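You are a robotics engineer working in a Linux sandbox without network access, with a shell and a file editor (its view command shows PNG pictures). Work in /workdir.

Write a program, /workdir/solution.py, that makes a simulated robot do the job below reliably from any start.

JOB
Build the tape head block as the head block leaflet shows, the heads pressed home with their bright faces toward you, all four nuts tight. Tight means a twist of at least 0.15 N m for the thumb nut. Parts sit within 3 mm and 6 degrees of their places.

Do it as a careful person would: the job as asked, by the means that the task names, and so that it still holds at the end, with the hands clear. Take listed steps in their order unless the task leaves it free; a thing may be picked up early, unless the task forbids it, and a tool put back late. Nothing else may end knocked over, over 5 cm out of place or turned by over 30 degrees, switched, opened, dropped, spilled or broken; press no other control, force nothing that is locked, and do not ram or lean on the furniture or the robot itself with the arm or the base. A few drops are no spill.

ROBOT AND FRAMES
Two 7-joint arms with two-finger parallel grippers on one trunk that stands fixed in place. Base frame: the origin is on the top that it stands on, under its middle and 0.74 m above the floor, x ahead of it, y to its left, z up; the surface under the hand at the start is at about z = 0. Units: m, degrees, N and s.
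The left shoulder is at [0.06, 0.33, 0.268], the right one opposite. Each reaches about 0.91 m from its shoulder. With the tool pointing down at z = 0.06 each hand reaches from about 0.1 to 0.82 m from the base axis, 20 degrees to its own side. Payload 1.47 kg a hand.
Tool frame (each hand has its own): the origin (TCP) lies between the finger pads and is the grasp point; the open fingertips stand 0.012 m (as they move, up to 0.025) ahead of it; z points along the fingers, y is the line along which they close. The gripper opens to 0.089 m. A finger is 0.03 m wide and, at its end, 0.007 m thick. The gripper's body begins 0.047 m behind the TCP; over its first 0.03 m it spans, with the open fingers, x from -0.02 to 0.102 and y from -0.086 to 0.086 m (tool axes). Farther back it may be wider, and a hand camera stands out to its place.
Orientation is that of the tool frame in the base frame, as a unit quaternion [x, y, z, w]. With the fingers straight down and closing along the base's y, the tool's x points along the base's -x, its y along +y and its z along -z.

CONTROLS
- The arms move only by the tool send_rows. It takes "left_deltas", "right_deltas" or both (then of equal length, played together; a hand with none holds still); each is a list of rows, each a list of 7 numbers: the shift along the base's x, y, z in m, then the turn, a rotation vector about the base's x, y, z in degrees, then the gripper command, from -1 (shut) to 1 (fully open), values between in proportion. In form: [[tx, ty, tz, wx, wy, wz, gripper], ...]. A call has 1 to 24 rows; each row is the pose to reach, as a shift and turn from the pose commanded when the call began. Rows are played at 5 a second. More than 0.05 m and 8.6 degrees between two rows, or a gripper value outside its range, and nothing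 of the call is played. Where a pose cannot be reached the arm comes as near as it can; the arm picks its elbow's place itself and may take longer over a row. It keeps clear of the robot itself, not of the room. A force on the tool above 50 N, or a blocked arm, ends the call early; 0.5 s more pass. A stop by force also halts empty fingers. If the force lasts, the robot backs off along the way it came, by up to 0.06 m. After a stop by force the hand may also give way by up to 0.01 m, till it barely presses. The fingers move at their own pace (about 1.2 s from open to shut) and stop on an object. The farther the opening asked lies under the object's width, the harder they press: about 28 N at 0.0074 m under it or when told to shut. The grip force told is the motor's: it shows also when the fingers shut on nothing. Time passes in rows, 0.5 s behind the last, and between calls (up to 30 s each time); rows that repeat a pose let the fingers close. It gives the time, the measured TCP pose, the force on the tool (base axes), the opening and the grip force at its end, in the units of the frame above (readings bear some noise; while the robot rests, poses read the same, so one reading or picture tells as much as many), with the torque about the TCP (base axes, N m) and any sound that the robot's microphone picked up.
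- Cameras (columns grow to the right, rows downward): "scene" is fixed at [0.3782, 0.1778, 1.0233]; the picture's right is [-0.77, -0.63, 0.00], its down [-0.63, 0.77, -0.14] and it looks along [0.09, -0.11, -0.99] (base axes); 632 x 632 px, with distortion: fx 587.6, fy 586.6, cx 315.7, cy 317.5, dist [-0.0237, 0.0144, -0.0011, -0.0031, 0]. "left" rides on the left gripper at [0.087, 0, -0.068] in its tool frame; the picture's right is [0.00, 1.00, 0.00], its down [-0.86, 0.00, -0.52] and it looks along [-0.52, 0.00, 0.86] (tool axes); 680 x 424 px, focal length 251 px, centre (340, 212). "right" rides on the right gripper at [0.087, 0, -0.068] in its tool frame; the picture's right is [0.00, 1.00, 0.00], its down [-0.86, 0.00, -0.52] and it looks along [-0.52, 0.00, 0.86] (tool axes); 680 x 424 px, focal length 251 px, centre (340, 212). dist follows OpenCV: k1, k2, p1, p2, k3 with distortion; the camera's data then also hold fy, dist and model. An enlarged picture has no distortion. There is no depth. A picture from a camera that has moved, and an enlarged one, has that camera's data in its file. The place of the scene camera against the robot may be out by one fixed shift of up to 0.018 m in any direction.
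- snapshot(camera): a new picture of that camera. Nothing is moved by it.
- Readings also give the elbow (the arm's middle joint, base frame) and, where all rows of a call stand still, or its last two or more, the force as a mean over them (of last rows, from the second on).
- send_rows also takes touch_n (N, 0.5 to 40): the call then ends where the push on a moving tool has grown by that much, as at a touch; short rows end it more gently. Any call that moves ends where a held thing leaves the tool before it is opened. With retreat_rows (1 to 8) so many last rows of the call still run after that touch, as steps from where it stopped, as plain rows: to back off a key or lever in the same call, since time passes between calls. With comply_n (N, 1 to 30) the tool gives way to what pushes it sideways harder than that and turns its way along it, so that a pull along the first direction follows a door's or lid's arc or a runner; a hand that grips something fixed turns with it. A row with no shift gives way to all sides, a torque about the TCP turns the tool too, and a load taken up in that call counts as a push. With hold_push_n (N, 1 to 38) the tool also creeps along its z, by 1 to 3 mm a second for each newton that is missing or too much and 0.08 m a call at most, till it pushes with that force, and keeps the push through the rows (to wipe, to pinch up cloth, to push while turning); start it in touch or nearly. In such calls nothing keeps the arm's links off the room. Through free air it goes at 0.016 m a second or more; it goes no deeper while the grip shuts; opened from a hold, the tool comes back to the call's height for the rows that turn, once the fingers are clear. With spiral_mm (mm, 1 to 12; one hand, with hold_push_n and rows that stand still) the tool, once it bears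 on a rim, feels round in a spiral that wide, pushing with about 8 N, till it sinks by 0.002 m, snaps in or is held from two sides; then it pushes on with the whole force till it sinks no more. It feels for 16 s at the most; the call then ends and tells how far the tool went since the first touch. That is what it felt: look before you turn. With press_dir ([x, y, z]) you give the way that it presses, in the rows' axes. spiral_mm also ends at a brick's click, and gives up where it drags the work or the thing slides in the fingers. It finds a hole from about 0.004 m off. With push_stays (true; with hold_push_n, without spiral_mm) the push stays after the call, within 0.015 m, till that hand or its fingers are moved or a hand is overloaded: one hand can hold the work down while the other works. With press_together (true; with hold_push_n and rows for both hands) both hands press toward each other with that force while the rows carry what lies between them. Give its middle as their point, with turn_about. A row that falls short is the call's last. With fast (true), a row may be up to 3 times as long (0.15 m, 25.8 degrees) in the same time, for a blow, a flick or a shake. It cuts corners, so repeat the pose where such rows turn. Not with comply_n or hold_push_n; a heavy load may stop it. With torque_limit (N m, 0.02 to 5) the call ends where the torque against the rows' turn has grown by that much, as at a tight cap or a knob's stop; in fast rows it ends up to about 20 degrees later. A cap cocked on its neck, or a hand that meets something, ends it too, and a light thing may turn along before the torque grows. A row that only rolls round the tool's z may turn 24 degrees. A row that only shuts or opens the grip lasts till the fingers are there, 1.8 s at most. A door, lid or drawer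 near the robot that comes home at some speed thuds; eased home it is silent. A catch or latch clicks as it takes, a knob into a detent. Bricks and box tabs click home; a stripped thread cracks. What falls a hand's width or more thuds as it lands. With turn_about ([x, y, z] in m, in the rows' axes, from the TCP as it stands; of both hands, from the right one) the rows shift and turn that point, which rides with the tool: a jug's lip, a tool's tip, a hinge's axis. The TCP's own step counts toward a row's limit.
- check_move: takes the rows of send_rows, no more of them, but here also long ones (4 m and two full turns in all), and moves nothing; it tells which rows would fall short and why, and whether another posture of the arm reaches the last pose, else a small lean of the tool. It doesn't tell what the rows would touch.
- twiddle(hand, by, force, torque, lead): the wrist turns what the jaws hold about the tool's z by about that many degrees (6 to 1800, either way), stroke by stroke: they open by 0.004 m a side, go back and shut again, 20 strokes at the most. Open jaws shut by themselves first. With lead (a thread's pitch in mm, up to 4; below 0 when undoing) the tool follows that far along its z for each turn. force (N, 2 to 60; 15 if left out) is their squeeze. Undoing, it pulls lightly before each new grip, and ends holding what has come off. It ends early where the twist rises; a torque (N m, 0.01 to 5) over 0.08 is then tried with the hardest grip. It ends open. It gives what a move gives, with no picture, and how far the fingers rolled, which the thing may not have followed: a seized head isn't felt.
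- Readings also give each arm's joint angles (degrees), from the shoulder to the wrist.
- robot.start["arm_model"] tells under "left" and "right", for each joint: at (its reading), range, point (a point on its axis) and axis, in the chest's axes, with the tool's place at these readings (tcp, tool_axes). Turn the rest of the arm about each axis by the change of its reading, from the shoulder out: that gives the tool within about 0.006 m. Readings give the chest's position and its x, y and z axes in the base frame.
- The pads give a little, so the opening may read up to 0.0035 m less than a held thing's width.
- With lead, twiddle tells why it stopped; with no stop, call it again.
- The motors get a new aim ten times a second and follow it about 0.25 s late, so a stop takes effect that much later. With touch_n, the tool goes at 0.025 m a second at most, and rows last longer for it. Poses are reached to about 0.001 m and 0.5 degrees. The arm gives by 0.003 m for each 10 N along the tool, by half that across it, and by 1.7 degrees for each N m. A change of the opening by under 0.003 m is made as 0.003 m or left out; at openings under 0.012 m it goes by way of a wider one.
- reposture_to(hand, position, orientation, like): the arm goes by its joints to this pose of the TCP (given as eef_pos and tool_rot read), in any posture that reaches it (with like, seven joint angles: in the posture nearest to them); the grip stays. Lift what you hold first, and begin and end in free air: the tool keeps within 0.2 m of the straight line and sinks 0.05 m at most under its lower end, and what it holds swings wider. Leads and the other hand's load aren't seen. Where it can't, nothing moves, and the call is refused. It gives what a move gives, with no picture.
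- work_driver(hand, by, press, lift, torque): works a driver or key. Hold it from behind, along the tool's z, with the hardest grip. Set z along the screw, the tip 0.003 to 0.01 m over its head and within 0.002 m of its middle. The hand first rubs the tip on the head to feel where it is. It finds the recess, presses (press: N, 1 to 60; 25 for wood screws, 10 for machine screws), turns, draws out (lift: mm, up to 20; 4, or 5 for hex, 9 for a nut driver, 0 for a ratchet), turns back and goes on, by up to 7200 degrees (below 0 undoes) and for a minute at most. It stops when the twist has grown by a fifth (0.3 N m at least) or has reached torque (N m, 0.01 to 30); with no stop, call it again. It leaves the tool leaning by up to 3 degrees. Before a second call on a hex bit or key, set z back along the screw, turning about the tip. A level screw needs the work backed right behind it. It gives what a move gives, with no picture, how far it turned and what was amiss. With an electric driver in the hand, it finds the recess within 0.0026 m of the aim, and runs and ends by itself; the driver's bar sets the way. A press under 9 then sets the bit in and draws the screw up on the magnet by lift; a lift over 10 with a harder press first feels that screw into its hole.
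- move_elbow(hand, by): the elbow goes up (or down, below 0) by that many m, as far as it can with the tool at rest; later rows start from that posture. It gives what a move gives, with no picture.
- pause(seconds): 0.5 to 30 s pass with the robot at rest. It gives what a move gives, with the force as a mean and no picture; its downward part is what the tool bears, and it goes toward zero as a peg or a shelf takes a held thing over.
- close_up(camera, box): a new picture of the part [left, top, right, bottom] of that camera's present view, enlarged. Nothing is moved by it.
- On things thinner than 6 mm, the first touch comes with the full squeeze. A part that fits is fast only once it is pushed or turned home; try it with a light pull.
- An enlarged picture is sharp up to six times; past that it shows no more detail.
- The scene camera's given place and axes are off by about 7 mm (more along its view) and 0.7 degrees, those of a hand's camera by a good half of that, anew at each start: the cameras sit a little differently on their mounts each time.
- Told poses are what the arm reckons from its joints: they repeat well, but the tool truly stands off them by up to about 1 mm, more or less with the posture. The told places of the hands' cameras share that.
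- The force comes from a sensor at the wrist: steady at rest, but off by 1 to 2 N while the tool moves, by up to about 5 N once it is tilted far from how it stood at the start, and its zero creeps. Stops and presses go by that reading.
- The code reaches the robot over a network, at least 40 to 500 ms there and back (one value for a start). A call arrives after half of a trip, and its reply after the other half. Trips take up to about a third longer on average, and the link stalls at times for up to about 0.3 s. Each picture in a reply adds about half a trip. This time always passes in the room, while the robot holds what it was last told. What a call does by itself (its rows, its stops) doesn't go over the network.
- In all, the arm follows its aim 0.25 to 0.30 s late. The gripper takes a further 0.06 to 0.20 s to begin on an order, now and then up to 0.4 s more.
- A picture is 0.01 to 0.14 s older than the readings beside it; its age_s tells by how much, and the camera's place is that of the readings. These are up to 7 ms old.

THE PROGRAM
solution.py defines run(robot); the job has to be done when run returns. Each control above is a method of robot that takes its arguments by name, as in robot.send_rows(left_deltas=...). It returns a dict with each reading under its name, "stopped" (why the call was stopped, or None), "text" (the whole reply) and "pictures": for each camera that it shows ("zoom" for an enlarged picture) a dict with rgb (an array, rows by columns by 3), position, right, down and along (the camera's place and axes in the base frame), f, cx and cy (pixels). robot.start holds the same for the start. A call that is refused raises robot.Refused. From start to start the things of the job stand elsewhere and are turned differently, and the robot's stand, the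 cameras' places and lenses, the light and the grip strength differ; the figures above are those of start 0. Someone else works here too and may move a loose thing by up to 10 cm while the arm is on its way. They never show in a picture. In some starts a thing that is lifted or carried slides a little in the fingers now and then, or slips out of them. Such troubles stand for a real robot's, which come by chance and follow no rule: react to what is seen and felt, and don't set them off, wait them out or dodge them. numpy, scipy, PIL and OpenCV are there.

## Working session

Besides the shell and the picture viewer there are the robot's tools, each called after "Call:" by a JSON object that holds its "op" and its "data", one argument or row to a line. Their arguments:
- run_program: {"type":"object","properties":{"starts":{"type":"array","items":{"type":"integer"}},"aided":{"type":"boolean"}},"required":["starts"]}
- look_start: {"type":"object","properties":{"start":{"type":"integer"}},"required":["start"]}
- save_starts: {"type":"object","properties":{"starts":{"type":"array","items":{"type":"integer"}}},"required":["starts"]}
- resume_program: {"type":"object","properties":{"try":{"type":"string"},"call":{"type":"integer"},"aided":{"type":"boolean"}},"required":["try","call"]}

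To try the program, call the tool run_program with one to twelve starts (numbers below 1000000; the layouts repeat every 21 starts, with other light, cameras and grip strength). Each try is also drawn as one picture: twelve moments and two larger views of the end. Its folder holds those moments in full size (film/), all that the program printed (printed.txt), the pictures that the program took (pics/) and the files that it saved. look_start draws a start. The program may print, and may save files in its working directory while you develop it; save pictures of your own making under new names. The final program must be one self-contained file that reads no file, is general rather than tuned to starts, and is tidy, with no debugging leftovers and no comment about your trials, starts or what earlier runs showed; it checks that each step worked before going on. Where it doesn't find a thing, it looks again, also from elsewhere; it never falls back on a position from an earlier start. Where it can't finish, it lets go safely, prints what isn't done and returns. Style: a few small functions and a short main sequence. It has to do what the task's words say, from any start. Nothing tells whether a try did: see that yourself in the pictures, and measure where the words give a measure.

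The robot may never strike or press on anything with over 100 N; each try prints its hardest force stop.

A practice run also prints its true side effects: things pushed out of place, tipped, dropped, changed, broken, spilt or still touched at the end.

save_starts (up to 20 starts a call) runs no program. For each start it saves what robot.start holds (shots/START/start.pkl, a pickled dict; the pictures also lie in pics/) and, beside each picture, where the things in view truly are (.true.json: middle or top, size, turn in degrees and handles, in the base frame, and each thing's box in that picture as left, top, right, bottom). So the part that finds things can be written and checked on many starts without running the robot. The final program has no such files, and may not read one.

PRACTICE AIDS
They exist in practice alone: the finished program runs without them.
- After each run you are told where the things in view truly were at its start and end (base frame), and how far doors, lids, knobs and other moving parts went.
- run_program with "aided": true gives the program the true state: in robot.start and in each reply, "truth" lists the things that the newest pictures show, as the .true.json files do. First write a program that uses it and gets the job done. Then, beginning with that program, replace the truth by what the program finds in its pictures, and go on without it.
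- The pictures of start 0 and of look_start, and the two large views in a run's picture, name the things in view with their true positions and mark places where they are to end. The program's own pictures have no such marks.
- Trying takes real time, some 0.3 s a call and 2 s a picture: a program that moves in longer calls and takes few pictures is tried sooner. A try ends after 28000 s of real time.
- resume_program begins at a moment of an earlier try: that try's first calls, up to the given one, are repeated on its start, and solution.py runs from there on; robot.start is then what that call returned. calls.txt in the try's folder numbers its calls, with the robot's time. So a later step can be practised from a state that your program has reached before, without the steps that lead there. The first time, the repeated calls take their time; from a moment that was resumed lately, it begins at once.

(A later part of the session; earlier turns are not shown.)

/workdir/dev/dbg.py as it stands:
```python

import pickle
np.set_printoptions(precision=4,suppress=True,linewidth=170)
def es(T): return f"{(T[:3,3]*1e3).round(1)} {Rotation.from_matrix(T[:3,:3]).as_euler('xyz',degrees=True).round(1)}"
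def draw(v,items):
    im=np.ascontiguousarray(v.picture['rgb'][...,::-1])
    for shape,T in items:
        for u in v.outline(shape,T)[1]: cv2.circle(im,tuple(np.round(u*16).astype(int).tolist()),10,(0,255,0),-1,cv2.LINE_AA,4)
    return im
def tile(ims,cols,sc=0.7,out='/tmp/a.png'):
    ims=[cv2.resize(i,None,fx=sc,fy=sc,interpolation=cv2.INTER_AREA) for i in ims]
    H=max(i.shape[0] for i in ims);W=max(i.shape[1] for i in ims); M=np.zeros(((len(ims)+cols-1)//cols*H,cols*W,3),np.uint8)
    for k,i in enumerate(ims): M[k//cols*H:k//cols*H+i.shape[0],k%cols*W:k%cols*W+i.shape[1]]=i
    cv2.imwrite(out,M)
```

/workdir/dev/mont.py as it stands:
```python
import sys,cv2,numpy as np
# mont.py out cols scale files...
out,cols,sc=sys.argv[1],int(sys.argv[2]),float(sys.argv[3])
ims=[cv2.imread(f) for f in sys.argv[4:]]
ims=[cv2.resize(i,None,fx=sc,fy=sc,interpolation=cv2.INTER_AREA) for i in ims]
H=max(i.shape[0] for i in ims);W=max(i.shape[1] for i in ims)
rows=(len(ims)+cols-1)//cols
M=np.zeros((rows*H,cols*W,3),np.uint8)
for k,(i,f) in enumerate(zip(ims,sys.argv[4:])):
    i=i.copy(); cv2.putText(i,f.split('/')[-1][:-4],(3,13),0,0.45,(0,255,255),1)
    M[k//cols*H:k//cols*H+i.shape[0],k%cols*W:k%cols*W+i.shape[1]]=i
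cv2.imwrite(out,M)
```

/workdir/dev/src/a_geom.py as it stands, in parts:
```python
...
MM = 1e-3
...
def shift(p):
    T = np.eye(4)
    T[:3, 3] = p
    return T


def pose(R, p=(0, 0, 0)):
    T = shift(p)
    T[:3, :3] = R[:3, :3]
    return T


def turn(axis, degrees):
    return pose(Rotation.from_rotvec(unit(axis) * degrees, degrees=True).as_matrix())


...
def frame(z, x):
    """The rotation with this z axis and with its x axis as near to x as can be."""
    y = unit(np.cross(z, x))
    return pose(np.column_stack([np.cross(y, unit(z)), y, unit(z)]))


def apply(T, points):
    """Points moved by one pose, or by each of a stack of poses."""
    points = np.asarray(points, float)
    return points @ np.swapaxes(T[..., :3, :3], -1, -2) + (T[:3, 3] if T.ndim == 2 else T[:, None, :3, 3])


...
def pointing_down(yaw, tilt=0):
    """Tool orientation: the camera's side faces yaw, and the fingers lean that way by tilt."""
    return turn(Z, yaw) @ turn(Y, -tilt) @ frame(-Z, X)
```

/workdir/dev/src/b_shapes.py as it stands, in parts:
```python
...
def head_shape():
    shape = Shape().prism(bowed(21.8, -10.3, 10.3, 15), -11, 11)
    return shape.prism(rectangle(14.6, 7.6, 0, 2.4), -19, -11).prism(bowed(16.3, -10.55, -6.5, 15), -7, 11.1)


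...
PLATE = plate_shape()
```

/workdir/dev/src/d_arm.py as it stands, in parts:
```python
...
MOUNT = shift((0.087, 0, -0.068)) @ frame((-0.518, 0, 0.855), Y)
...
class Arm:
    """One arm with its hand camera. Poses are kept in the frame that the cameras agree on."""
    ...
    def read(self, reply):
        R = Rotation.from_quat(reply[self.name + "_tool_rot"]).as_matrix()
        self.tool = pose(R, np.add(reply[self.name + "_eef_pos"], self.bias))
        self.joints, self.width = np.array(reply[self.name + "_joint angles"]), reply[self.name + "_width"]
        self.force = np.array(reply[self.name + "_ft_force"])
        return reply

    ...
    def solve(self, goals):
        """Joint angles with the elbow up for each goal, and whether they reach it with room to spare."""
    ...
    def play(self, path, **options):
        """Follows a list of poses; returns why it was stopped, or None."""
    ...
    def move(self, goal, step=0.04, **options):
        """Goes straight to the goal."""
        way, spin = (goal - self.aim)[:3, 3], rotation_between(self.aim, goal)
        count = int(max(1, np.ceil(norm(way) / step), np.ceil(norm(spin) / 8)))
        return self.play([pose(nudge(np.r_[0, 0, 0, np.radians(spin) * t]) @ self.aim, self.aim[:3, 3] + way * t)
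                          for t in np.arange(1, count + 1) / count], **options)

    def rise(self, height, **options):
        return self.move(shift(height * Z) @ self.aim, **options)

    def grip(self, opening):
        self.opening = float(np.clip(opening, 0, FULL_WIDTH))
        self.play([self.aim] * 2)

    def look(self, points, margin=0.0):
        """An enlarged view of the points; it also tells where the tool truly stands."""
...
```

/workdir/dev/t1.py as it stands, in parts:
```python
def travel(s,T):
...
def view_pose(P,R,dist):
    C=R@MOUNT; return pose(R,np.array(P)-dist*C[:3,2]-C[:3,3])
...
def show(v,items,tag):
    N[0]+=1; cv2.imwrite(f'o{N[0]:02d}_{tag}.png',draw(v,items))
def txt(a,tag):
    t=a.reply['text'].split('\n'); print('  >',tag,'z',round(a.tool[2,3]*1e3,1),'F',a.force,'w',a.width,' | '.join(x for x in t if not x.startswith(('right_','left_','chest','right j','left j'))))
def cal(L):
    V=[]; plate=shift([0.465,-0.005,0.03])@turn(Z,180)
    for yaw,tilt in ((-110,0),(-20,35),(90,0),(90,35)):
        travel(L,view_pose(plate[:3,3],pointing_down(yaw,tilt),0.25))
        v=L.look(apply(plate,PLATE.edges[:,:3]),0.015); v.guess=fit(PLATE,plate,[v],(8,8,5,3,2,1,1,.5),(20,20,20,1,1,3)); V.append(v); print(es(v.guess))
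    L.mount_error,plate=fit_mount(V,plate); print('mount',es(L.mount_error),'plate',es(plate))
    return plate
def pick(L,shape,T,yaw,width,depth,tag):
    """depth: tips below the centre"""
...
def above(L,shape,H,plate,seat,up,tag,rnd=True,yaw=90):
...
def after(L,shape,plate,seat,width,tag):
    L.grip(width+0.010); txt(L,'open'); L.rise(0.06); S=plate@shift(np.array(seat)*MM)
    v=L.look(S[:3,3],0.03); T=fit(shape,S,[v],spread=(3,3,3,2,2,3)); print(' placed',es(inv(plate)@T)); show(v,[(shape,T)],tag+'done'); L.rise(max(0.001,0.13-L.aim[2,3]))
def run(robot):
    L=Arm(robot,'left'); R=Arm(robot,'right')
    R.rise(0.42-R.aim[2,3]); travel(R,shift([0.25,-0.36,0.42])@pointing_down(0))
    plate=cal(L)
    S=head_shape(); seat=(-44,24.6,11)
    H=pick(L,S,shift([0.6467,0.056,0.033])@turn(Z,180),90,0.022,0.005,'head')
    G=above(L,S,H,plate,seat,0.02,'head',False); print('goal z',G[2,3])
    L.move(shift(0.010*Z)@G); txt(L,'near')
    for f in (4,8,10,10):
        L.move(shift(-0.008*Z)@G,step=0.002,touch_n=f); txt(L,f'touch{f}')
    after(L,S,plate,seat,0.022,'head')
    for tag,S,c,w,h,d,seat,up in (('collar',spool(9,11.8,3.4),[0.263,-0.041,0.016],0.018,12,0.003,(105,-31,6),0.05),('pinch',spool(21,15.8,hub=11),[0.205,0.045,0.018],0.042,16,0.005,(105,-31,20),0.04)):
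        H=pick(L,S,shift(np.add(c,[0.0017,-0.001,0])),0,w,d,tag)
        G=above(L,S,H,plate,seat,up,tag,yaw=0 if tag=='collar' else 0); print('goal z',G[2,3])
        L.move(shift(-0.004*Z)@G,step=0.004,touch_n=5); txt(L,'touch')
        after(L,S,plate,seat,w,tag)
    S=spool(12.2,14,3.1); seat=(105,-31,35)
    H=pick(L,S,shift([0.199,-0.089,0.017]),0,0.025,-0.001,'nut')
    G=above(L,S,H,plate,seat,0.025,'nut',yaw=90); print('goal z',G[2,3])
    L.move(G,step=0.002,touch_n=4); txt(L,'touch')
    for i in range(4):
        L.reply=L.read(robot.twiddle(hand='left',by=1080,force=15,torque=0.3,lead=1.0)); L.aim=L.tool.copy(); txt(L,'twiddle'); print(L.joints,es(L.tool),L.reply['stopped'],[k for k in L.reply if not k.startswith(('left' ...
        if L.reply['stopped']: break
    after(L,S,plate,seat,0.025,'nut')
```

View /tmp/a.png

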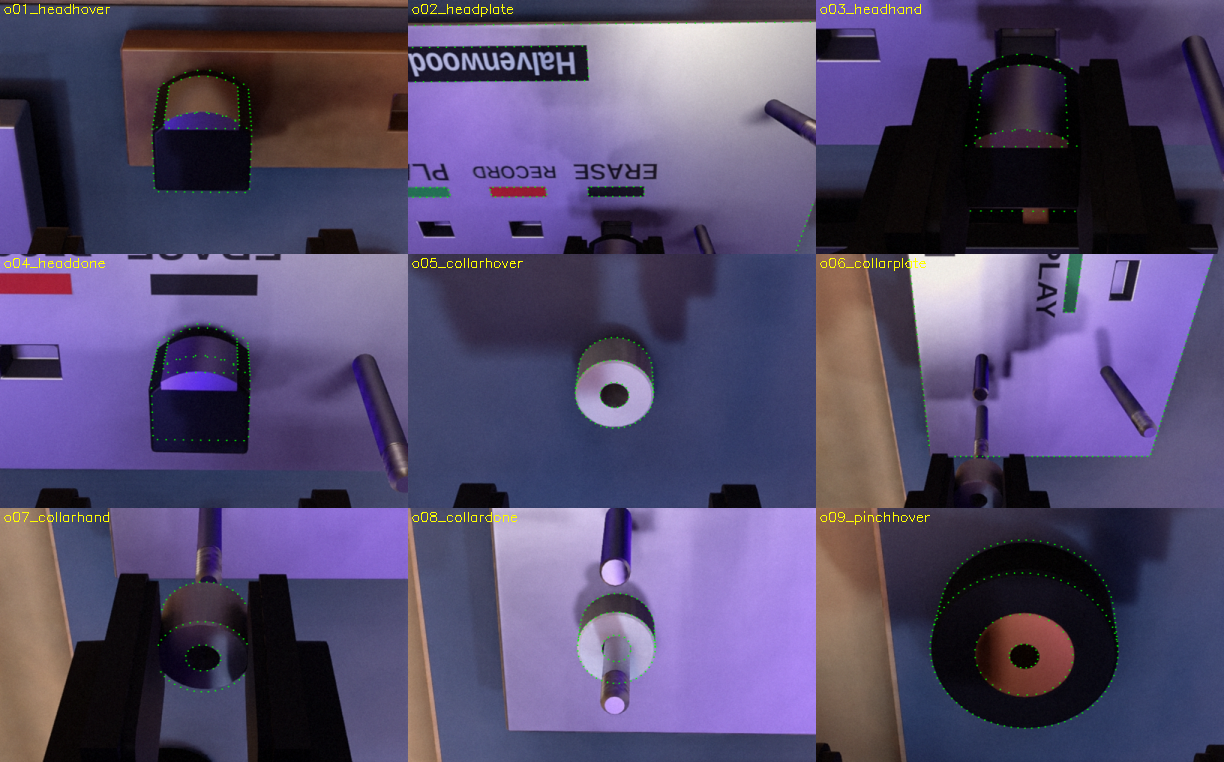

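View /workdir/start0/pics/000_scene.png

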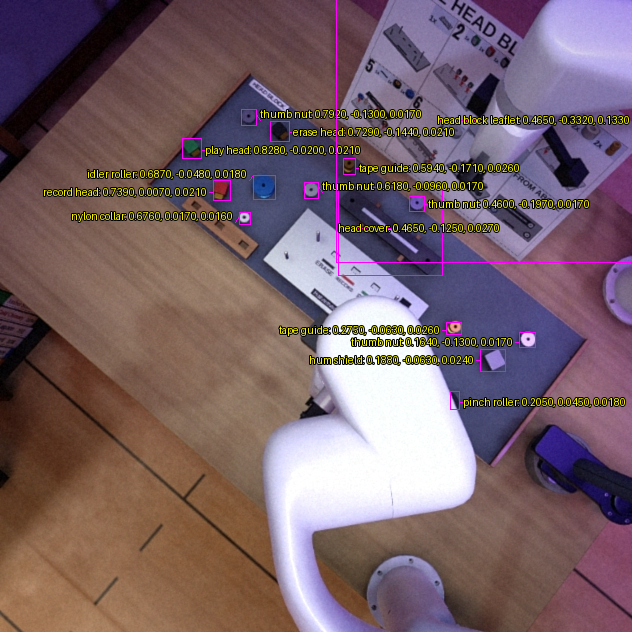

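```bash
cd /workdir; cat > dev/lay.py <<'E'
import json,glob,collections
def layout(s):
    T={}
    for k in (s,s+21,s+42):
        for f in sorted(glob.glob(f'/workdir/shots/{k}/pics/*.true.json')):
            for t in json.load(open(f))['things']: T[(t['name'],tuple(round(c,2) for c in t['centre']))]=t
    return [T[k] for k in sorted(T)]
if __name__=='__main__':
    ab={'erase head':'E','record head':'R','play head':'P','hum shield':'S','tape guide':'G','nylon collar':'C','thumb nut':'N','idler roller':'I','pinch roller':'Pi','head cover':'Co'}
    for s in range(21):
        out=[]
        for t in layout(s):
            if t['name'] in ab:
                c=t['centre']; 
                out.append(f"{ab[t['name']]}({c[0]*1e3:.0f},{c[1]*1e3:.0f},{c[2]*1e3:.0f}"+(f" t{t['tilt']:.0f}" if t['tilt']>2 else '')+')')
        print(s,' '.join(out))
    print(json.dumps(layout(0)[0]))
    print(sorted({t['name'] for s in range(21) for t in layout(s)}))
E
python3 dev/lay.py
```

```text
0 E(729,-144,21 t90) Co(465,-125,27) S(188,-63,24) I(687,-48,18) C(263,3,16) C(676,17,16) Pi(205,45,18) P(828,-20,21 t90) R(739,7,21 t90) G(275,-63,26) G(594,-171,26) N(164,-130,17) N(460,-197,17) N(618,-96,17) N(792,-130,17)
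1 E(696,28,23 t100) Co(465,-125,27) S(103,10,24) I(761,-148,18) C(247,-42,16) C(534,89,10 t41) Pi(205,45,18) P(796,13,21 t90) R(799,72,21 t90) G(276,-107,26) G(538,-221,9 t90) N(203,-130,17) N(317,-129,17) N(636,-125,17) N(687,-124,17)
2 E(807,91,13 t36) Co(465,-125,27) S(152,-10,24) I(735,-116,18) C(234,-42,16) C(791,-127,16) Pi(205,45,18) P(822,-24,20 t90) R(655,3,20 t90) G(335,-102,26) G(619,-170,26) N(119,89,11 t47) N(294,-20,17) N(522,-185,17) N(736,-168,17)
3 E(645,56,29) Co(465,-125,27) S(115,-66,24) I(748,-151,18) C(263,-41,16) C(802,22,16) Pi(205,45,18) P(771,-44,21 t90) R(817,-36,21 t90) G(479,-179,26) G(570,-192,26) N(197,-88,17) N(337,-182,17) N(665,-174,17) N(690,-12,17)
4 E(806,-16,21 t90) Co(465,-125,27) S(419,108,13 t90) I(782,-75,18) C(258,-48,16) C(606,78,16) Pi(205,45,18) P(706,-43,21 t90) R(713,-8,21 t90) G(248,-90,26) G(645,-10,26) N(150,-9,17) N(510,-177,17) N(628,-135,17) N(695,-153,17)
5 E(714,-92,21 t90) Co(465,-125,27) S(180,-91,24) I(788,-87,18) C(221,-49,16) C(724,-164,16) Pi(205,45,18) P(469,101,11 t90) R(787,73,23 t99) G(267,-85,26) G(645,-10,26) N(157,66,17) N(357,-186,17) N(673,-169,17) N(814,-28,17)
6 E(695,-29,21 t90) Co(465,-125,27) S(168,-30,24) I(826,-26,18) C(264,40,16) C(748,-119,16) Pi(205,45,18) P(521,103,11 t90) R(745,-70,21 t90) G(252,-145,26) G(398,-197,26) N(98,-4,17) N(327,-142,17) N(681,-126,17) N(723,22,17)
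7 E(645,56,29) Co(465,-125,27) S(138,58,24) I(704,-107,18) C(230,-10,16) C(709,-172,16) Pi(205,45,18) P(830,-40,21 t90) R(743,-30,21 t90) G(275,-153,26) G(539,-179,26) N(141,-21,17) N(424,-198,17) N(609,-120,17) N(773,15,17)
8 E(812,-27,21 t90) Co(465,-125,27) S(179,-115,24) I(826,53,18) C(249,-47,16) C(730,-57,16) Pi(205,45,18) P(660,14,21 t90) R(698,-181,21 t90) G(300,-137,26) G(625,-34,26) N(192,-51,17) N(458,-184,17) N(521,-182,17) N(805,-106,17)
9 E(793,-94,21 t90) Co(465,-125,27) S(316,111,14 t90) I(743,-110,18) C(209,-9,16) C(546,95,9 t90) Pi(252,47,18) P(820,53,21 t90) R(831,-23,22 t94) G(428,-171,26) G(667,-163,26) N(110,-57,17) N(312,-101,17) N(562,-197,17) N(704,-38,17)
10 E(741,-139,21 t90) Co(465,-125,27) S(210,-87,24) I(648,-7,18) C(217,-45,16) C(739,-58,16) Pi(252,47,18) P(705,19,21 t90) R(824,-62,21 t90) G(432,-182,26) G(518,-175,26) N(124,53,17) N(319,-142,17) N(635,-113,17) N(796,-119,17)
11 E(687,21,20 t90) Co(465,-125,27) S(430,97,18 t27) I(703,-35,18) C(204,-21,16) C(795,59,16) Pi(205,45,18) P(793,-126,20 t90) R(773,-49,20 t90) G(286,-154,26) G(424,-197,26) N(237,-123,17) N(321,-110,17) N(633,-117,17) N(705,-169,17)
12 E(806,17,21 t90) Co(515,-125,27) S(189,43,24) I(861,-101,18) C(308,-31,16) C(744,-178,16) Pi(284,49,18) P(713,19,21 t90) R(790,-148,21 t90) G(382,-196,26) G(496,-167,26) N(192,-66,17) N(619,-185,17) N(695,-75,17) N(740,-121,17)
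13 E(686,-58,21 t90) Co(465,-125,27) S(156,44,24) I(805,-17,18) C(218,-56,16) C(641,20,16) Pi(205,45,18) P(610,99,15 t180) R(830,52,21 t90) G(485,-219,9 t90) G(591,-105,26) N(137,-80,17) N(384,-174,17) N(635,-153,17) N(778,-113,17)
14 E(809,-10,21 t90) Co(465,-125,27) S(110,29,24) I(646,7,18) C(230,-10,16) C(717,-137,16) Pi(205,45,18) P(828,41,21 t90) R(442,111,11 t90) G(500,-216,9 t90) G(678,-119,26) N(185,-99,17) N(452,-210,11 t44) N(595,-118,17) N(787,-136,17)
15 E(830,99,15 t180) Co(465,-125,27) S(118,60,24) I(809,-46,18) C(220,-19,16) C(737,-87,16) Pi(234,50,18) P(805,11,21 t90) R(530,91,11 t90) G(285,-10,26) G(332,-146,26) N(231,-150,17) N(287,-160,17) N(394,-210,11 t43) N(692,-162,17)
16 E(752,-159,21 t90) Co(465,-125,27) S(280,51,24) I(694,-110,18) C(240,-53,16) C(680,8,16) Pi(205,45,18) P(768,-115,21 t90) R(814,-64,21 t90) G(349,-187,26) G(474,-190,26) N(299,-89,17) N(363,88,11 t53) N(600,-118,17) N(773,24,17)
17 E(695,-170,21 t90) Co(465,-125,27) S(135,-98,24) I(755,-127,18) C(254,40,16) C(639,17,16) Pi(205,45,18) P(802,-44,21 t90) R(805,35,21 t90) G(275,-147,26) G(648,-125,26) N(103,55,17) N(414,-196,17) N(641,-36,17) N(683,15,17)
18 E(794,-38,21 t90) Co(465,-125,27) S(110,-31,24) I(807,59,18) C(242,12,16) C(613,89,10 t41) Pi(256,-60,18) P(759,-132,21 t90) R(636,18,21 t90) G(311,-164,26) G(609,-94,26) N(256,61,17) N(532,-208,12 t54) N(582,-181,17) N(720,-67,17)
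19 E(779,-49,21 t90) Co(465,-125,27) S(135,-75,24) I(741,-124,18) C(216,-49,16) C(629,19,16) Pi(228,40,18) P(848,101,11 t90) R(450,91,10 t90) G(292,-122,26) G(592,-130,26) N(233,-131,17) N(271,-24,17) N(655,-143,17) N(801,31,17)
20 E(399,103,11 t90) Co(465,-125,27) S(187,-10,24) I(710,-75,18) C(243,-28,16) C(719,-131,16) Pi(205,45,18) P(825,-49,21 t90) R(672,-2,21 t90) G(323,-176,26) G(527,-173,26) N(129,22,17) N(425,-197,17) N(678,-147,17) N(797,-4,17)
{"name": "erase head", "centre": [0.729, -0.144, 0.021], "size": [0.022, 0.021, 0.03], "yaw": 81.0, "tilt": 90, "foot_top_z": [0.01, 0.031], "box": [97, 366, 120, 386]}
['erase head', 'head block leaflet', 'head block plate', 'head cover', 'hum shield', 'idler roller', 'nylon collar', 'pinch roller', 'play head', 'record head', 'tape guide', 'thumb nut']
```

```bash
cd /workdir/dev; python3 - <<'E'
s=open('t1.py').read()
s=s[:s.index('def run(robot)')]
open('t0.py','w').write('import time\nT0=time.time()\n'+s.replace("print('  >',tag,","print('  >',tag,'real',round(time.time()-T0),"))
E
cat > t2.py <<'E'
def run(robot):
    print('begin',time.time())
    L=Arm(robot,'left'); R=Arm(robot,'right')
    R.rise(0.42-R.aim[2,3]); travel(R,shift([0.25,-0.36,0.42])@pointing_down(0))
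    plate=cal(L)
    S=head_shape(); seat=(-44,24.6,11)
    H=pick(L,S,shift([0.6467,0.056,0.033])@turn(Z,180),90,0.022,0.005,'head')
    B=shift([0.45,0.2,0.019])@turn(Z,180); G=pose(pointing_down(90),(B@inv(H))[:3,3])
    travel(L,pose(G,[*G[:2,3],0.13])); L.move(shift(0.004*Z)@G); L.move(shift(-0.004*Z)@G,step=0.002,touch_n=2); txt(L,'bench'); print(es(G))
    L.grip(0.036); L.rise(0.05); robot.pause(seconds=3)
    v=L.look(B[:3,3],0.04); show(v,[(S,B)],'bench')
    t=[t for t in robot.snapshot(camera='left')['truth'] if t['name']=='erase head'] ; print(t)
    if not t or t[0]['tilt']>10: return
    H=pick(L,S,B,90,0.022,0.005,'head')
    H0=H.copy()
    above(L,S,H,plate,seat,0.02,'head',False)
    G=plate@shift(np.array(seat)*MM)@inv(H0); G=pose(frame(-Z,G[:3,0]),G[:3,3]); print('goal',es(G))
    L.move(shift(0.010*Z)@G); txt(L,'near')
    L.play([L.aim]*5,hold_push_n=25,spiral_mm=3); txt(L,'spiral'); print(es(L.tool))
    L.play([L.aim]*5,hold_push_n=35); txt(L,'push'); print(es(L.tool))
    after(L,S,plate,seat,0.022,'head')
    print('end',time.time())
E
cat > mk.sh <<'E'
#!/bin/sh
cd /workdir/dev; cat "$@" > ../solution.py
E
chmod +x mk.sh; ./mk.sh src/a_geom.py src/b_shapes.py src/c_view.py src/d_arm.py dbg.py t0.py t2.py
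```

```text
(no output)
```

Call:
{"op": "run_program", "data": {
  "starts": [3,7],
  "aided": true
}}

```text
start 3: the program ran to its end; ended at 87 s after 51 calls; force stops 0; side effects: none; picture: runs/012_start3/film.png
truly, at the start (base frame, m): hum shield middle [0.115, -0.066, 0.024], turned -145.0 degrees; tape guide middle [0.57, -0.192, 0.026], turned -175.0 degrees; nylon collar middle [0.802, 0.022, 0.016], turned -97.0 degrees; tape guide middle [0.479, -0.179, 0.026], turned 83.0 degrees; nylon collar middle [0.263, -0.041, 0.016], turned 19.0 degrees; idler roller middle [0.748, -0.151, 0.018], turned -124.0 degrees; pinch roller middle [0.205, 0.045, 0.018], turned 180.0 degrees; head cover middle [0.465, -0.125, 0.027], turned 180.0 degrees; erase head middle [0.645, 0.056, 0.029], turned 180.0 degrees; record head middle [0.817, -0.036, 0.021], turned 87.0 degrees; play head middle [0.771, -0.044, 0.021], turned 5.0 degrees; thumb nut middle [0.69, -0.012, 0.017], turned 59.0 degrees; thumb nut middle [0.197, -0.088, 0.017], turned 70.0 degrees; thumb nut middle [0.665, -0.174, 0.017], turned -9.0 degrees; thumb nut middle [0.337, -0.182, 0.017], turned -134.0 degrees; head block leaflet middle [0.481, -0.338, 0.133], turned 179.0 degrees
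truly, at the end (base frame, m): hum shield middle [0.115, -0.066, 0.024], turned -145.0 degrees; tape guide middle [0.57, -0.192, 0.026], turned -175.0 degrees; nylon collar middle [0.802, 0.022, 0.016], turned -97.0 degrees; tape guide middle [0.479, -0.179, 0.026], turned 83.0 degrees; nylon collar middle [0.263, -0.041, 0.016], turned 19.0 degrees; idler roller middle [0.748, -0.151, 0.018], turned -124.0 degrees; pinch roller middle [0.205, 0.045, 0.018], turned 180.0 degrees; head cover middle [0.465, -0.125, 0.027], turned 180.0 degrees; erase head middle [0.509, -0.031, 0.037], turned -180.0 degrees; record head middle [0.817, -0.037, 0.02], turned 87.0 degrees; play head middle [0.77, -0.044, 0.02], turned 5.0 degrees; thumb nut middle [0.69, -0.012, 0.017], turned 59.0 degrees; thumb nut middle [0.197, -0.088, 0.017], turned 70.0 degrees; thumb nut middle [0.337, -0.182, 0.017], turned -134.0 degrees; head block plate middle [0.465, -0.005, 0.045], turned 180.0 degrees; head block tray middle [0.465, -0.06, 0.011], turned 180.0 degrees
begin 1798317194.1270676
[470.2  -6.8  30.5] [ -0.1   0.1 179.7]
[466.8  -2.6  30.3] [  0.1  -0.1 179.7]
[463.2  -6.1  30.4] [  0.4   0.2 179.7]
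[463.6  -6.5  30. ] [  0.3   0.  179.7]
mount [3.4 1.  0.5] [ 0.4 -0.   0.2] plate [466.7  -5.9  29.6] [  0.1   0.1 179.4]
head at [647.   56.4  33.6] [ -0.2   1.  179.4]
  > down real 49 z 53.8 F [-0.1 -0.1 -0.1] w 0.0356 clock: 33.8
  > shut real 57 z 54.0 F [-1.3  0.2  1.9] w 0.022 clock: 36.4
 expected [ 0.2 -0.8 20.3] [-179.9   -1.1  -89.8]
 free fit [-3.1 -0.2 23.4] [-179.5   -0.5  -89.3]
  > up real 62 z 128.8 F [ 0.  -0.2 -0.7] w 0.022 clock: 37.9
  > bench real 73 z 39.9 F [ 0.  -0.2  0.4] w 0.022 clock: 43.8 | stopped in row 4 (left hand): the force on the tool changed by as much as was asked; the commanded pose now lies on the row's line, as far along as the tool got
[451.2 199.7  39.3] [180.   0.  90.]
[{'name': 'erase head', 'centre': [0.451, 0.199, 0.015], 'size': [0.022, 0.021, 0.03], 'yaw': 180.0, 'tilt': 0, 'foot_top_z': [0.0, 0.03]}]
head at [452.1 198.8  18.7] [  1.7   0.3 179.9]
  > down real 97 z 38.6 F [-0.3 -0.2  0.1] w 0.036 clock: 61.8
  > shut real 100 z 38.6 F [-0.3 -0.3  0.2] w 0.022 clock: 63.5
 expected [-0.4 -0.8 19.9] [-178.2   -0.3  -90.3]
 free fit [-2.9 -0.2 22.2] [-179.5   -0.4  -89.4]
  > up real 104 z 130.3 F [-0.2 -0.2 -0.5] w 0.022 clock: 65.3
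 plate [467.   -5.8  29.2] [  0.1   0.1 179.5]
 in hand free [-2.2 -0.3 21.5] [-179.3   -0.3  -89.6]
 in hand tied [-1.  -0.2 19.9] [-178.2   -0.3  -89.6]
 corr [ 0.6 -0.1  0.5] [ 0.1  0.  -0.9]
goal [511.4 -31.1  60.6] [180.    0.   89.2]
  > near real 119 z 70.5 F [-0.2 -0.5 -0.2] w 0.022 clock: 71.2
  > spiral real 159 z 60.0 F [-0.1 -0.4  0.3] w 0.022 clock: 80.8 | the left tool went since the first touch: [-0.0012, 0.0002, -0.0073] | heard: snap | stopped in row 5 (left hand): it sank and bears again, or is held from two sides; the commanded pose is now the measured one
[510.4 -30.5  60. ] [-180.     0.5   90.2]
  > push real 166 z 54.5 F [-14.2   9.3  30. ] w 0.022 clock: 82.6
[510.7 -32.4  54.5] [180.    0.6  90. ]
  > open real 172 z 54.2 F [-3.8  1.3  1.7] w 0.0312 clock: 84.4
 placed [-44.8  26.5   9.8] [ 0.6 -0.1  0.2]
end 1798317370.7318428

start 7: the program ran to its end; ended at 92 s after 51 calls; force stops 0; side effects: none; picture: runs/012_start7/film.png
truly, at the start (base frame, m): hum shield middle [0.138, 0.058, 0.024], turned 125.0 degrees; tape guide middle [0.539, -0.179, 0.026], turned 12.0 degrees; nylon collar middle [0.709, -0.172, 0.016], turned -152.0 degrees; tape guide middle [0.275, -0.153, 0.026], turned -86.0 degrees; nylon collar middle [0.23, -0.01, 0.016], turned 180.0 degrees; idler roller middle [0.704, -0.107, 0.018], turned -169.0 degrees; pinch roller middle [0.205, 0.045, 0.018], turned 180.0 degrees; head cover middle [0.465, -0.125, 0.027], turned 180.0 degrees; erase head middle [0.645, 0.056, 0.029], turned 180.0 degrees; record head middle [0.743, -0.03, 0.021], turned 66.0 degrees; play head middle [0.83, -0.04, 0.021], turned -151.0 degrees; thumb nut middle [0.773, 0.015, 0.017], turned -48.0 degrees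; thumb nut middle [0.141, -0.021, 0.017], turned -35.0 degrees; thumb nut middle [0.609, -0.12, 0.017], turned 86.0 degrees; thumb nut middle [0.424, -0.198, 0.017], turned 94.0 degrees; head block leaflet middle [0.427, -0.341, 0.133], turned -180.0 degrees
truly, at the end (base frame, m): hum shield middle [0.138, 0.057, 0.024], turned 125.0 degrees; nylon collar middle [0.709, -0.172, 0.016], turned -152.0 degrees; tape guide middle [0.275, -0.153, 0.026], turned -86.0 degrees; nylon collar middle [0.23, -0.01, 0.016], turned 180.0 degrees; idler roller middle [0.704, -0.107, 0.018], turned -169.0 degrees; pinch roller middle [0.205, 0.045, 0.018], turned 180.0 degrees; head cover middle [0.465, -0.125, 0.027], turned 180.0 degrees; erase head middle [0.509, -0.031, 0.037], turned 180.0 degrees; record head middle [0.742, -0.031, 0.02], turned 66.0 degrees; play head middle [0.829, -0.04, 0.02], turned -151.0 degrees; thumb nut middle [0.773, 0.015, 0.017], turned -48.0 degrees; thumb nut middle [0.141, -0.021, 0.017], turned -35.0 degrees; thumb nut middle [0.609, -0.12, 0.017], turned 86.0 degrees; thumb nut middle [0.424, -0.198, 0.017], turned 94.0 degrees; head block plate middle [0.465, -0.005, 0.045], turned 180.0 degrees; head block tray middle [0.465, -0.06, 0.011], turned 180.0 degrees
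begin 1798317194.121998
[467.   -9.   31.4] [  0.3  -0.2 179.6]
[465.9  -2.7  32.5] [  0.    0.1 179.6]
[461.4  -2.9  31.6] [ -0.1  -0.1 179.6]
[461.6  -4.8  32.1] [ -0.1  -0.3 179.6]
mount [2.8 0.6 3.3] [-0.1  0.1  0.1] plate [464.6  -5.5  29. ] [  0.1  -0.1 179.5]
head at [645.2  56.5  33.8] [  1.3  -0.1 179.1]
  > down real 52 z 53.2 F [-0.1  0.3  0.1] w 0.036 clock: 36.6
  > shut real 58 z 53.8 F [-0.3 -0.5  1.5] w 0.022 clock: 39.3
 expected [ 0.5 -0.3 19.8] [-178.9    0.2  -90. ]
 free fit [-2.  -0.3 23.3] [-179.8    0.1  -89.7]
  > up real 67 z 129.3 F [ 0.2 -0.2  0.3] w 0.022 clock: 41.4
  > bench real 77 z 39.8 F [0.  0.2 0.7] w 0.022 clock: 46.9 | stopped in row 3 (left hand): the force on the tool changed by as much as was asked; the commanded pose now lies on the row's line, as far along as the tool got
[450.2 199.1  38.8] [180.   0.  90.]
[{'name': 'erase head', 'centre': [0.45, 0.2, 0.015], 'size': [0.022, 0.021, 0.03], 'yaw': -180.0, 'tilt': 0, 'foot_top_z': [0.0, 0.03]}]
head at [449.9 200.6  19.6] [   1.6    0.1 -179.3]
  > down real 104 z 39.4 F [ 0.2 -0.1  0.2] w 0.036 clock: 66.2
  > shut real 106 z 39.7 F [ 0.2 -0.3  0.3] w 0.022 clock: 68.1
 expected [ 0.1  0.2 20.1] [-178.5   -0.2  -89.8]
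 free fit [-2.5 -0.2 23.2] [-179.4   -0.2  -90.2]
  > up real 110 z 129.1 F [ 0.2  0.2 -0.4] w 0.022 clock: 70.3
 plate [465.1  -5.2  28.9] [  0.1  -0.1 179.5]
 in hand free [-2.  -0.2 22.6] [-179.3   -0.4  -90.5]
 in hand tied [-0.1 -0.2 20.1] [-178.5   -0.2  -90.7]
 corr [ 0.1  0.7 -0.4] [ 0.  -0.1  0.6]
goal [508.4 -31.   60. ] [180.    0.   89.7]
  > near real 132 z 70.1 F [ 0.   0.2 -0.1] w 0.022 clock: 77.3
  > spiral real 162 z 60.7 F [-0.2  0.5  0.9] w 0.022 clock: 84.5 | the left tool went since the first touch: [-0.0006, 0.0001, -0.0065] | heard: snap | stopped in row 5 (left hand): it sank and bears again, or is held from two sides; the commanded pose is now the measured one
[508.3 -30.1  60.7] [-179.8    0.3   89.6]
  > push real 169 z 56.1 F [-12.4   8.   28.6] w 0.022 clock: 86.4
[509.  -31.4  56.1] [-179.9    0.6   89.5]
  > open real 175 z 56.3 F [ 0.  -0.1  0.2] w 0.032 clock: 88.5
 placed [-44.6  26.2  10.1] [ 0.7 -0.3 -0.2]
end 1798317373.5415988
```

```bash
cd /workdir/dev; cat > off.py <<'E'
import pickle,sys,glob,time
def load(*fs):
    g={}
    exec(''.join(open('/workdir/dev/'+f).read() for f in fs),g)
    return g
class Fake:
    def __init__(s,n): s.start=pickle.load(open(f'/workdir/shots/{n}/start.pkl','rb'))
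E
cat > k1.py <<'E'
from off import *
globals().update(load('src/a_geom.py','src/b_shapes.py','src/c_view.py','src/d_arm.py','dbg.py'))
for n in (0,5):
    r=Fake(n); L=Arm(r,'left'); R=Arm(r,'right')
    print(L.pivots[0],R.pivots[0],L.limits.tolist())
def cam(p,yaw,tilt):
    Rm=pointing_down(yaw,tilt); return pose(Rm,np.array(p)-(Rm@MOUNT)[:3,3])
for h in (0.36,0.42):
  for p in ((0.17,-0.055),(0.25,-0.055),(0.38,-0.055),(0.59,-0.055),(0.68,-0.055),(0.75,-0.055),(0.8,-0.055)):
    G=np.array([cam((*p,h),yaw,tilt) for yaw in (0,-90) for tilt in (0,15,30,45)])
    q,ok=L.solve(G); print(h,p,ok.astype(int),q[:,3].round())
E
python3 k1.py; cat ../runs/012_start3/calls.txt | tail -20 | cut -c1-200; python3 mont.py /tmp/a.png 3 0.65 ../shots/{2,9,15,11,12,19}/pics/000_scene.png
```

```text
[0.0601 0.3298 0.2678] [ 0.0599 -0.3302  0.2678] [[-175.0, 175.0], [-116.0, 118.0], [-175.0, 175.0], [-3.0, 181.0], [-175.0, 175.0], [-95.0, 178.0], [-175.0, 175.0]]
[0.0601 0.33   0.2681] [ 0.0599 -0.33    0.2681] [[-175.0, 175.0], [-116.0, 118.0], [-175.0, 175.0], [-3.0, 181.0], [-175.0, 175.0], [-95.0, 178.0], [-175.0, 175.0]]
0.36 (0.17, -0.055) [1 1 1 1 1 1 1 1] [125. 128. 131. 134. 135. 148. 159. 166.]
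0.36 (0.25, -0.055) [1 1 1 1 1 1 1 1] [122. 128. 133. 136. 130. 142. 151. 156.]
0.36 (0.38, -0.055) [1 1 1 1 1 1 1 1] [113. 122. 128. 132. 115. 126. 134. 137.]
0.36 (0.59, -0.055) [1 1 1 1 1 1 1 1] [ 77.  93. 103. 107.  69.  82.  91.  96.]
0.36 (0.68, -0.055) [1 1 1 1 0 1 1 1] [40. 71. 85. 91. 38. 43. 60. 68.]
0.36 (0.75, -0.055) [0 0 1 1 0 0 0 0] [38. 34. 64. 73. 38. 38. 38.  8.]
0.36 (0.8, -0.055) [0 0 0 1 0 0 0 0] [38. 38. 33. 54. 38. 38. 38. 38.]
0.42 (0.17, -0.055) [1 1 1 1 1 1 1 1] [115. 119. 124. 128. 125. 138. 150. 160.]
0.42 (0.25, -0.055) [1 1 1 1 1 1 1 1] [113. 119. 125. 130. 120. 133. 143. 151.]
0.42 (0.38, -0.055) [1 1 1 1 1 1 1 1] [103. 113. 121. 127. 105. 117. 127. 133.]
0.42 (0.59, -0.055) [1 1 1 1 1 1 1 1] [ 64.  84.  97. 104.  53.  72.  84.  91.]
0.42 (0.68, -0.055) [0 1 1 1 0 0 1 1] [38. 58. 77. 86. 38. 34. 47. 61.]
0.42 (0.75, -0.055) [0 0 1 1 0 0 0 0] [38. 38. 53. 68. 38. 38. 38. 11.]
0.42 (0.8, -0.055) [0 0 0 1 0 0 0 0] [38. 38. 35. 45. 38. 38. 38. 38.]
32 57.4 s send_rows
33 58.6 s send_rows
34 58.8 s close_up
35 60.0 s send_rows
36 61.8 s send_rows
37 63.5 s send_rows
38 63.8 s close_up
39 65.3 s send_rows
40 67.3 s send_rows
41 68.5 s send_rows
42 68.7 s close_up
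43 69.1 s close_up
44 70.3 s send_rows
45 71.2 s send_rows
46 80.8 s send_rows
47 82.6 s send_rows
48 84.4 s send_rows
49 85.6 s send_rows
50 85.8 s close_up
51 86.9 s send_rows
```

View /tmp/a.png

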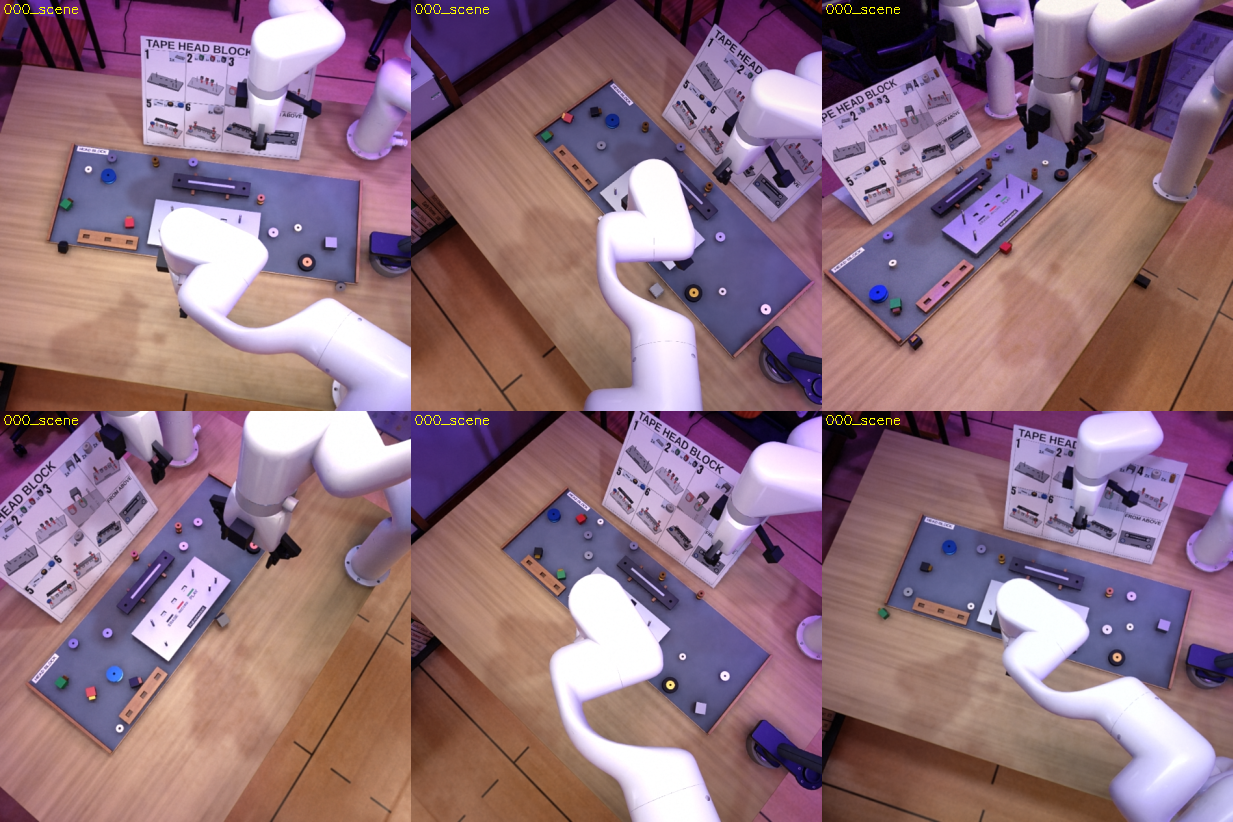

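```bash
cd /workdir/dev; cat > t3.py <<'E'
LOG=[]
def cam(p,yaw,tilt):
    Rm=pointing_down(yaw,tilt); return pose(Rm,np.array(p)-(Rm@MOUNT)[:3,3])
def keep(a,v,tag): LOG.append(dict(tag=tag,arm=a.name,picture=v.picture,width=a.width,joints=a.joints,bias=a.bias.copy()))
class Spy:
    def __init__(s,r): s.r=r; s.start=r.start; s.truth={}
    def __getattr__(s,n):
        def f(**k):
            x=getattr(s.r,n)(**k)
            for t in x.get('truth',[]): s.truth[t['name'],round(t['centre'][0],2),round(t['centre'][1],2)]=t
            return x
        return f
def run(robot):
    print('begin',time.time()); robot=Spy(robot)
    L=Arm(robot,'left'); R=Arm(robot,'right')
    R.rise(0.42-R.aim[2,3]); travel(R,shift([0.25,-0.36,0.42])@pointing_down(0))
    for x,y in ((0.17,-0.055),(0.38,-0.055),(0.59,-0.055),(0.8,-0.055),(0.45,0.28)):
        travel(L,cam((np.clip(x,0.22,0.73),y,0.4),0,np.interp(x,[0.2,0.4,0.6,0.8],[5,20,20,32])))
        keep(L,L.look([(x+a,y+b,0.01) for a in (-0.125,0.125) for b in (-0.19,0.19)]),'survey')
    c=[t['centre'] for t in robot.truth.values() if t['name']=='head block plate'][0]
    plate=shift([c[0],c[1],0.03])@turn(Z,180)
    for a,s in ((L,1),(R,-1)):
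        for yaw,tilt in ((-110,0),(-20,35),(90,0),(90,35)):
            travel(a,view_pose(plate[:3,3],pointing_down(s*yaw,tilt),0.25))
            keep(a,a.look(apply(plate,PLATE.edges[:,:3]),0.015),'cal')
        if s==1:
            if abs(c[0]-0.465)>0.02 or robot.start['left_eef_pos'][2]>0.35:
                for p in ((0.1,0.2,0.3),(0.2,0.15,0.3)):
                    travel(L,cam(p,-110,60)); keep(L,L.look([(0,0.05,0.1)],0.5),'pole')
            travel(L,shift([0.2,0.43,0.34])@pointing_down(0))
    pickle.dump((LOG,list(robot.truth.values())),open('log.pkl','wb'))
    print('end',time.time())
E
python3 - <<'E'
import re
s=open('/workdir/dev/t3.py').read()
s=s.replace("((0.1,0.2,0.3),(0.2,0.15,0.3))","((0.3,0.1,0.3),(0.3,-0.05,0.3))").replace("cam(p,-110,60)","cam(p,0,-25)").replace("or robot.start['left_eef_pos'][2]>0.35","or True")
open('/workdir/dev/t3.py','w').write(s)
E
cat > k1.py <<'E'
from off import *
globals().update(load('src/a_geom.py','src/b_shapes.py','src/c_view.py','src/d_arm.py','dbg.py','t0.py','t3.py'))
r=Fake(0); L=Arm(r,'left'); R=Arm(r,'right')
G=np.array([cam(p,0,-25) for p in ((0.3,0.1,0.3),(0.3,-0.05,0.3))]); print(L.solve(G),G[:,:3,3])
G=np.array([view_pose([0.465,-0.005,0.03],pointing_down(-y,t),0.25) for y,t in ((-110,0),(-20,35),(90,0),(90,35))]); print(R.solve(G),G[:,:3,3])
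E
python3 k1.py; ./mk.sh src/a_geom.py src/b_shapes.py src/c_view.py src/d_arm.py dbg.py t0.py t3.py
```

```text
(array([[ 44.0624, -28.2694,   0.    , 135.5852,  17.0924,  91.1491,  41.6315],
       [ 58.4409,  -5.2106,   0.    , 115.5693,  21.2335,  83.7961,  53.4932]]), array([ True,  True])) [[ 0.1924  0.1     0.2751]
 [ 0.1924 -0.05    0.2751]]
(array([[ 43.0961,  15.031 ,   0.    , 106.7478,   0.0004,  58.2179, -66.9219],
       [ 39.0498,  -8.2191,   0.    , 146.7009, -53.8008,  13.4042,  68.82  ],
       [ 34.9298,   7.6986,   0.    , 116.5099,   0.    ,  55.7882, 124.9119],
       [ 52.2707,  43.2665,   0.    ,  65.0351, -20.8838,  99.9804, 143.8341]]), array([ True,  True,  True,  True])) [[ 0.4504  0.035   0.1758]
 [ 0.4192 -0.0217  0.1738]
 [ 0.465  -0.0475  0.1758]
 [ 0.465   0.0438  0.1738]]
```

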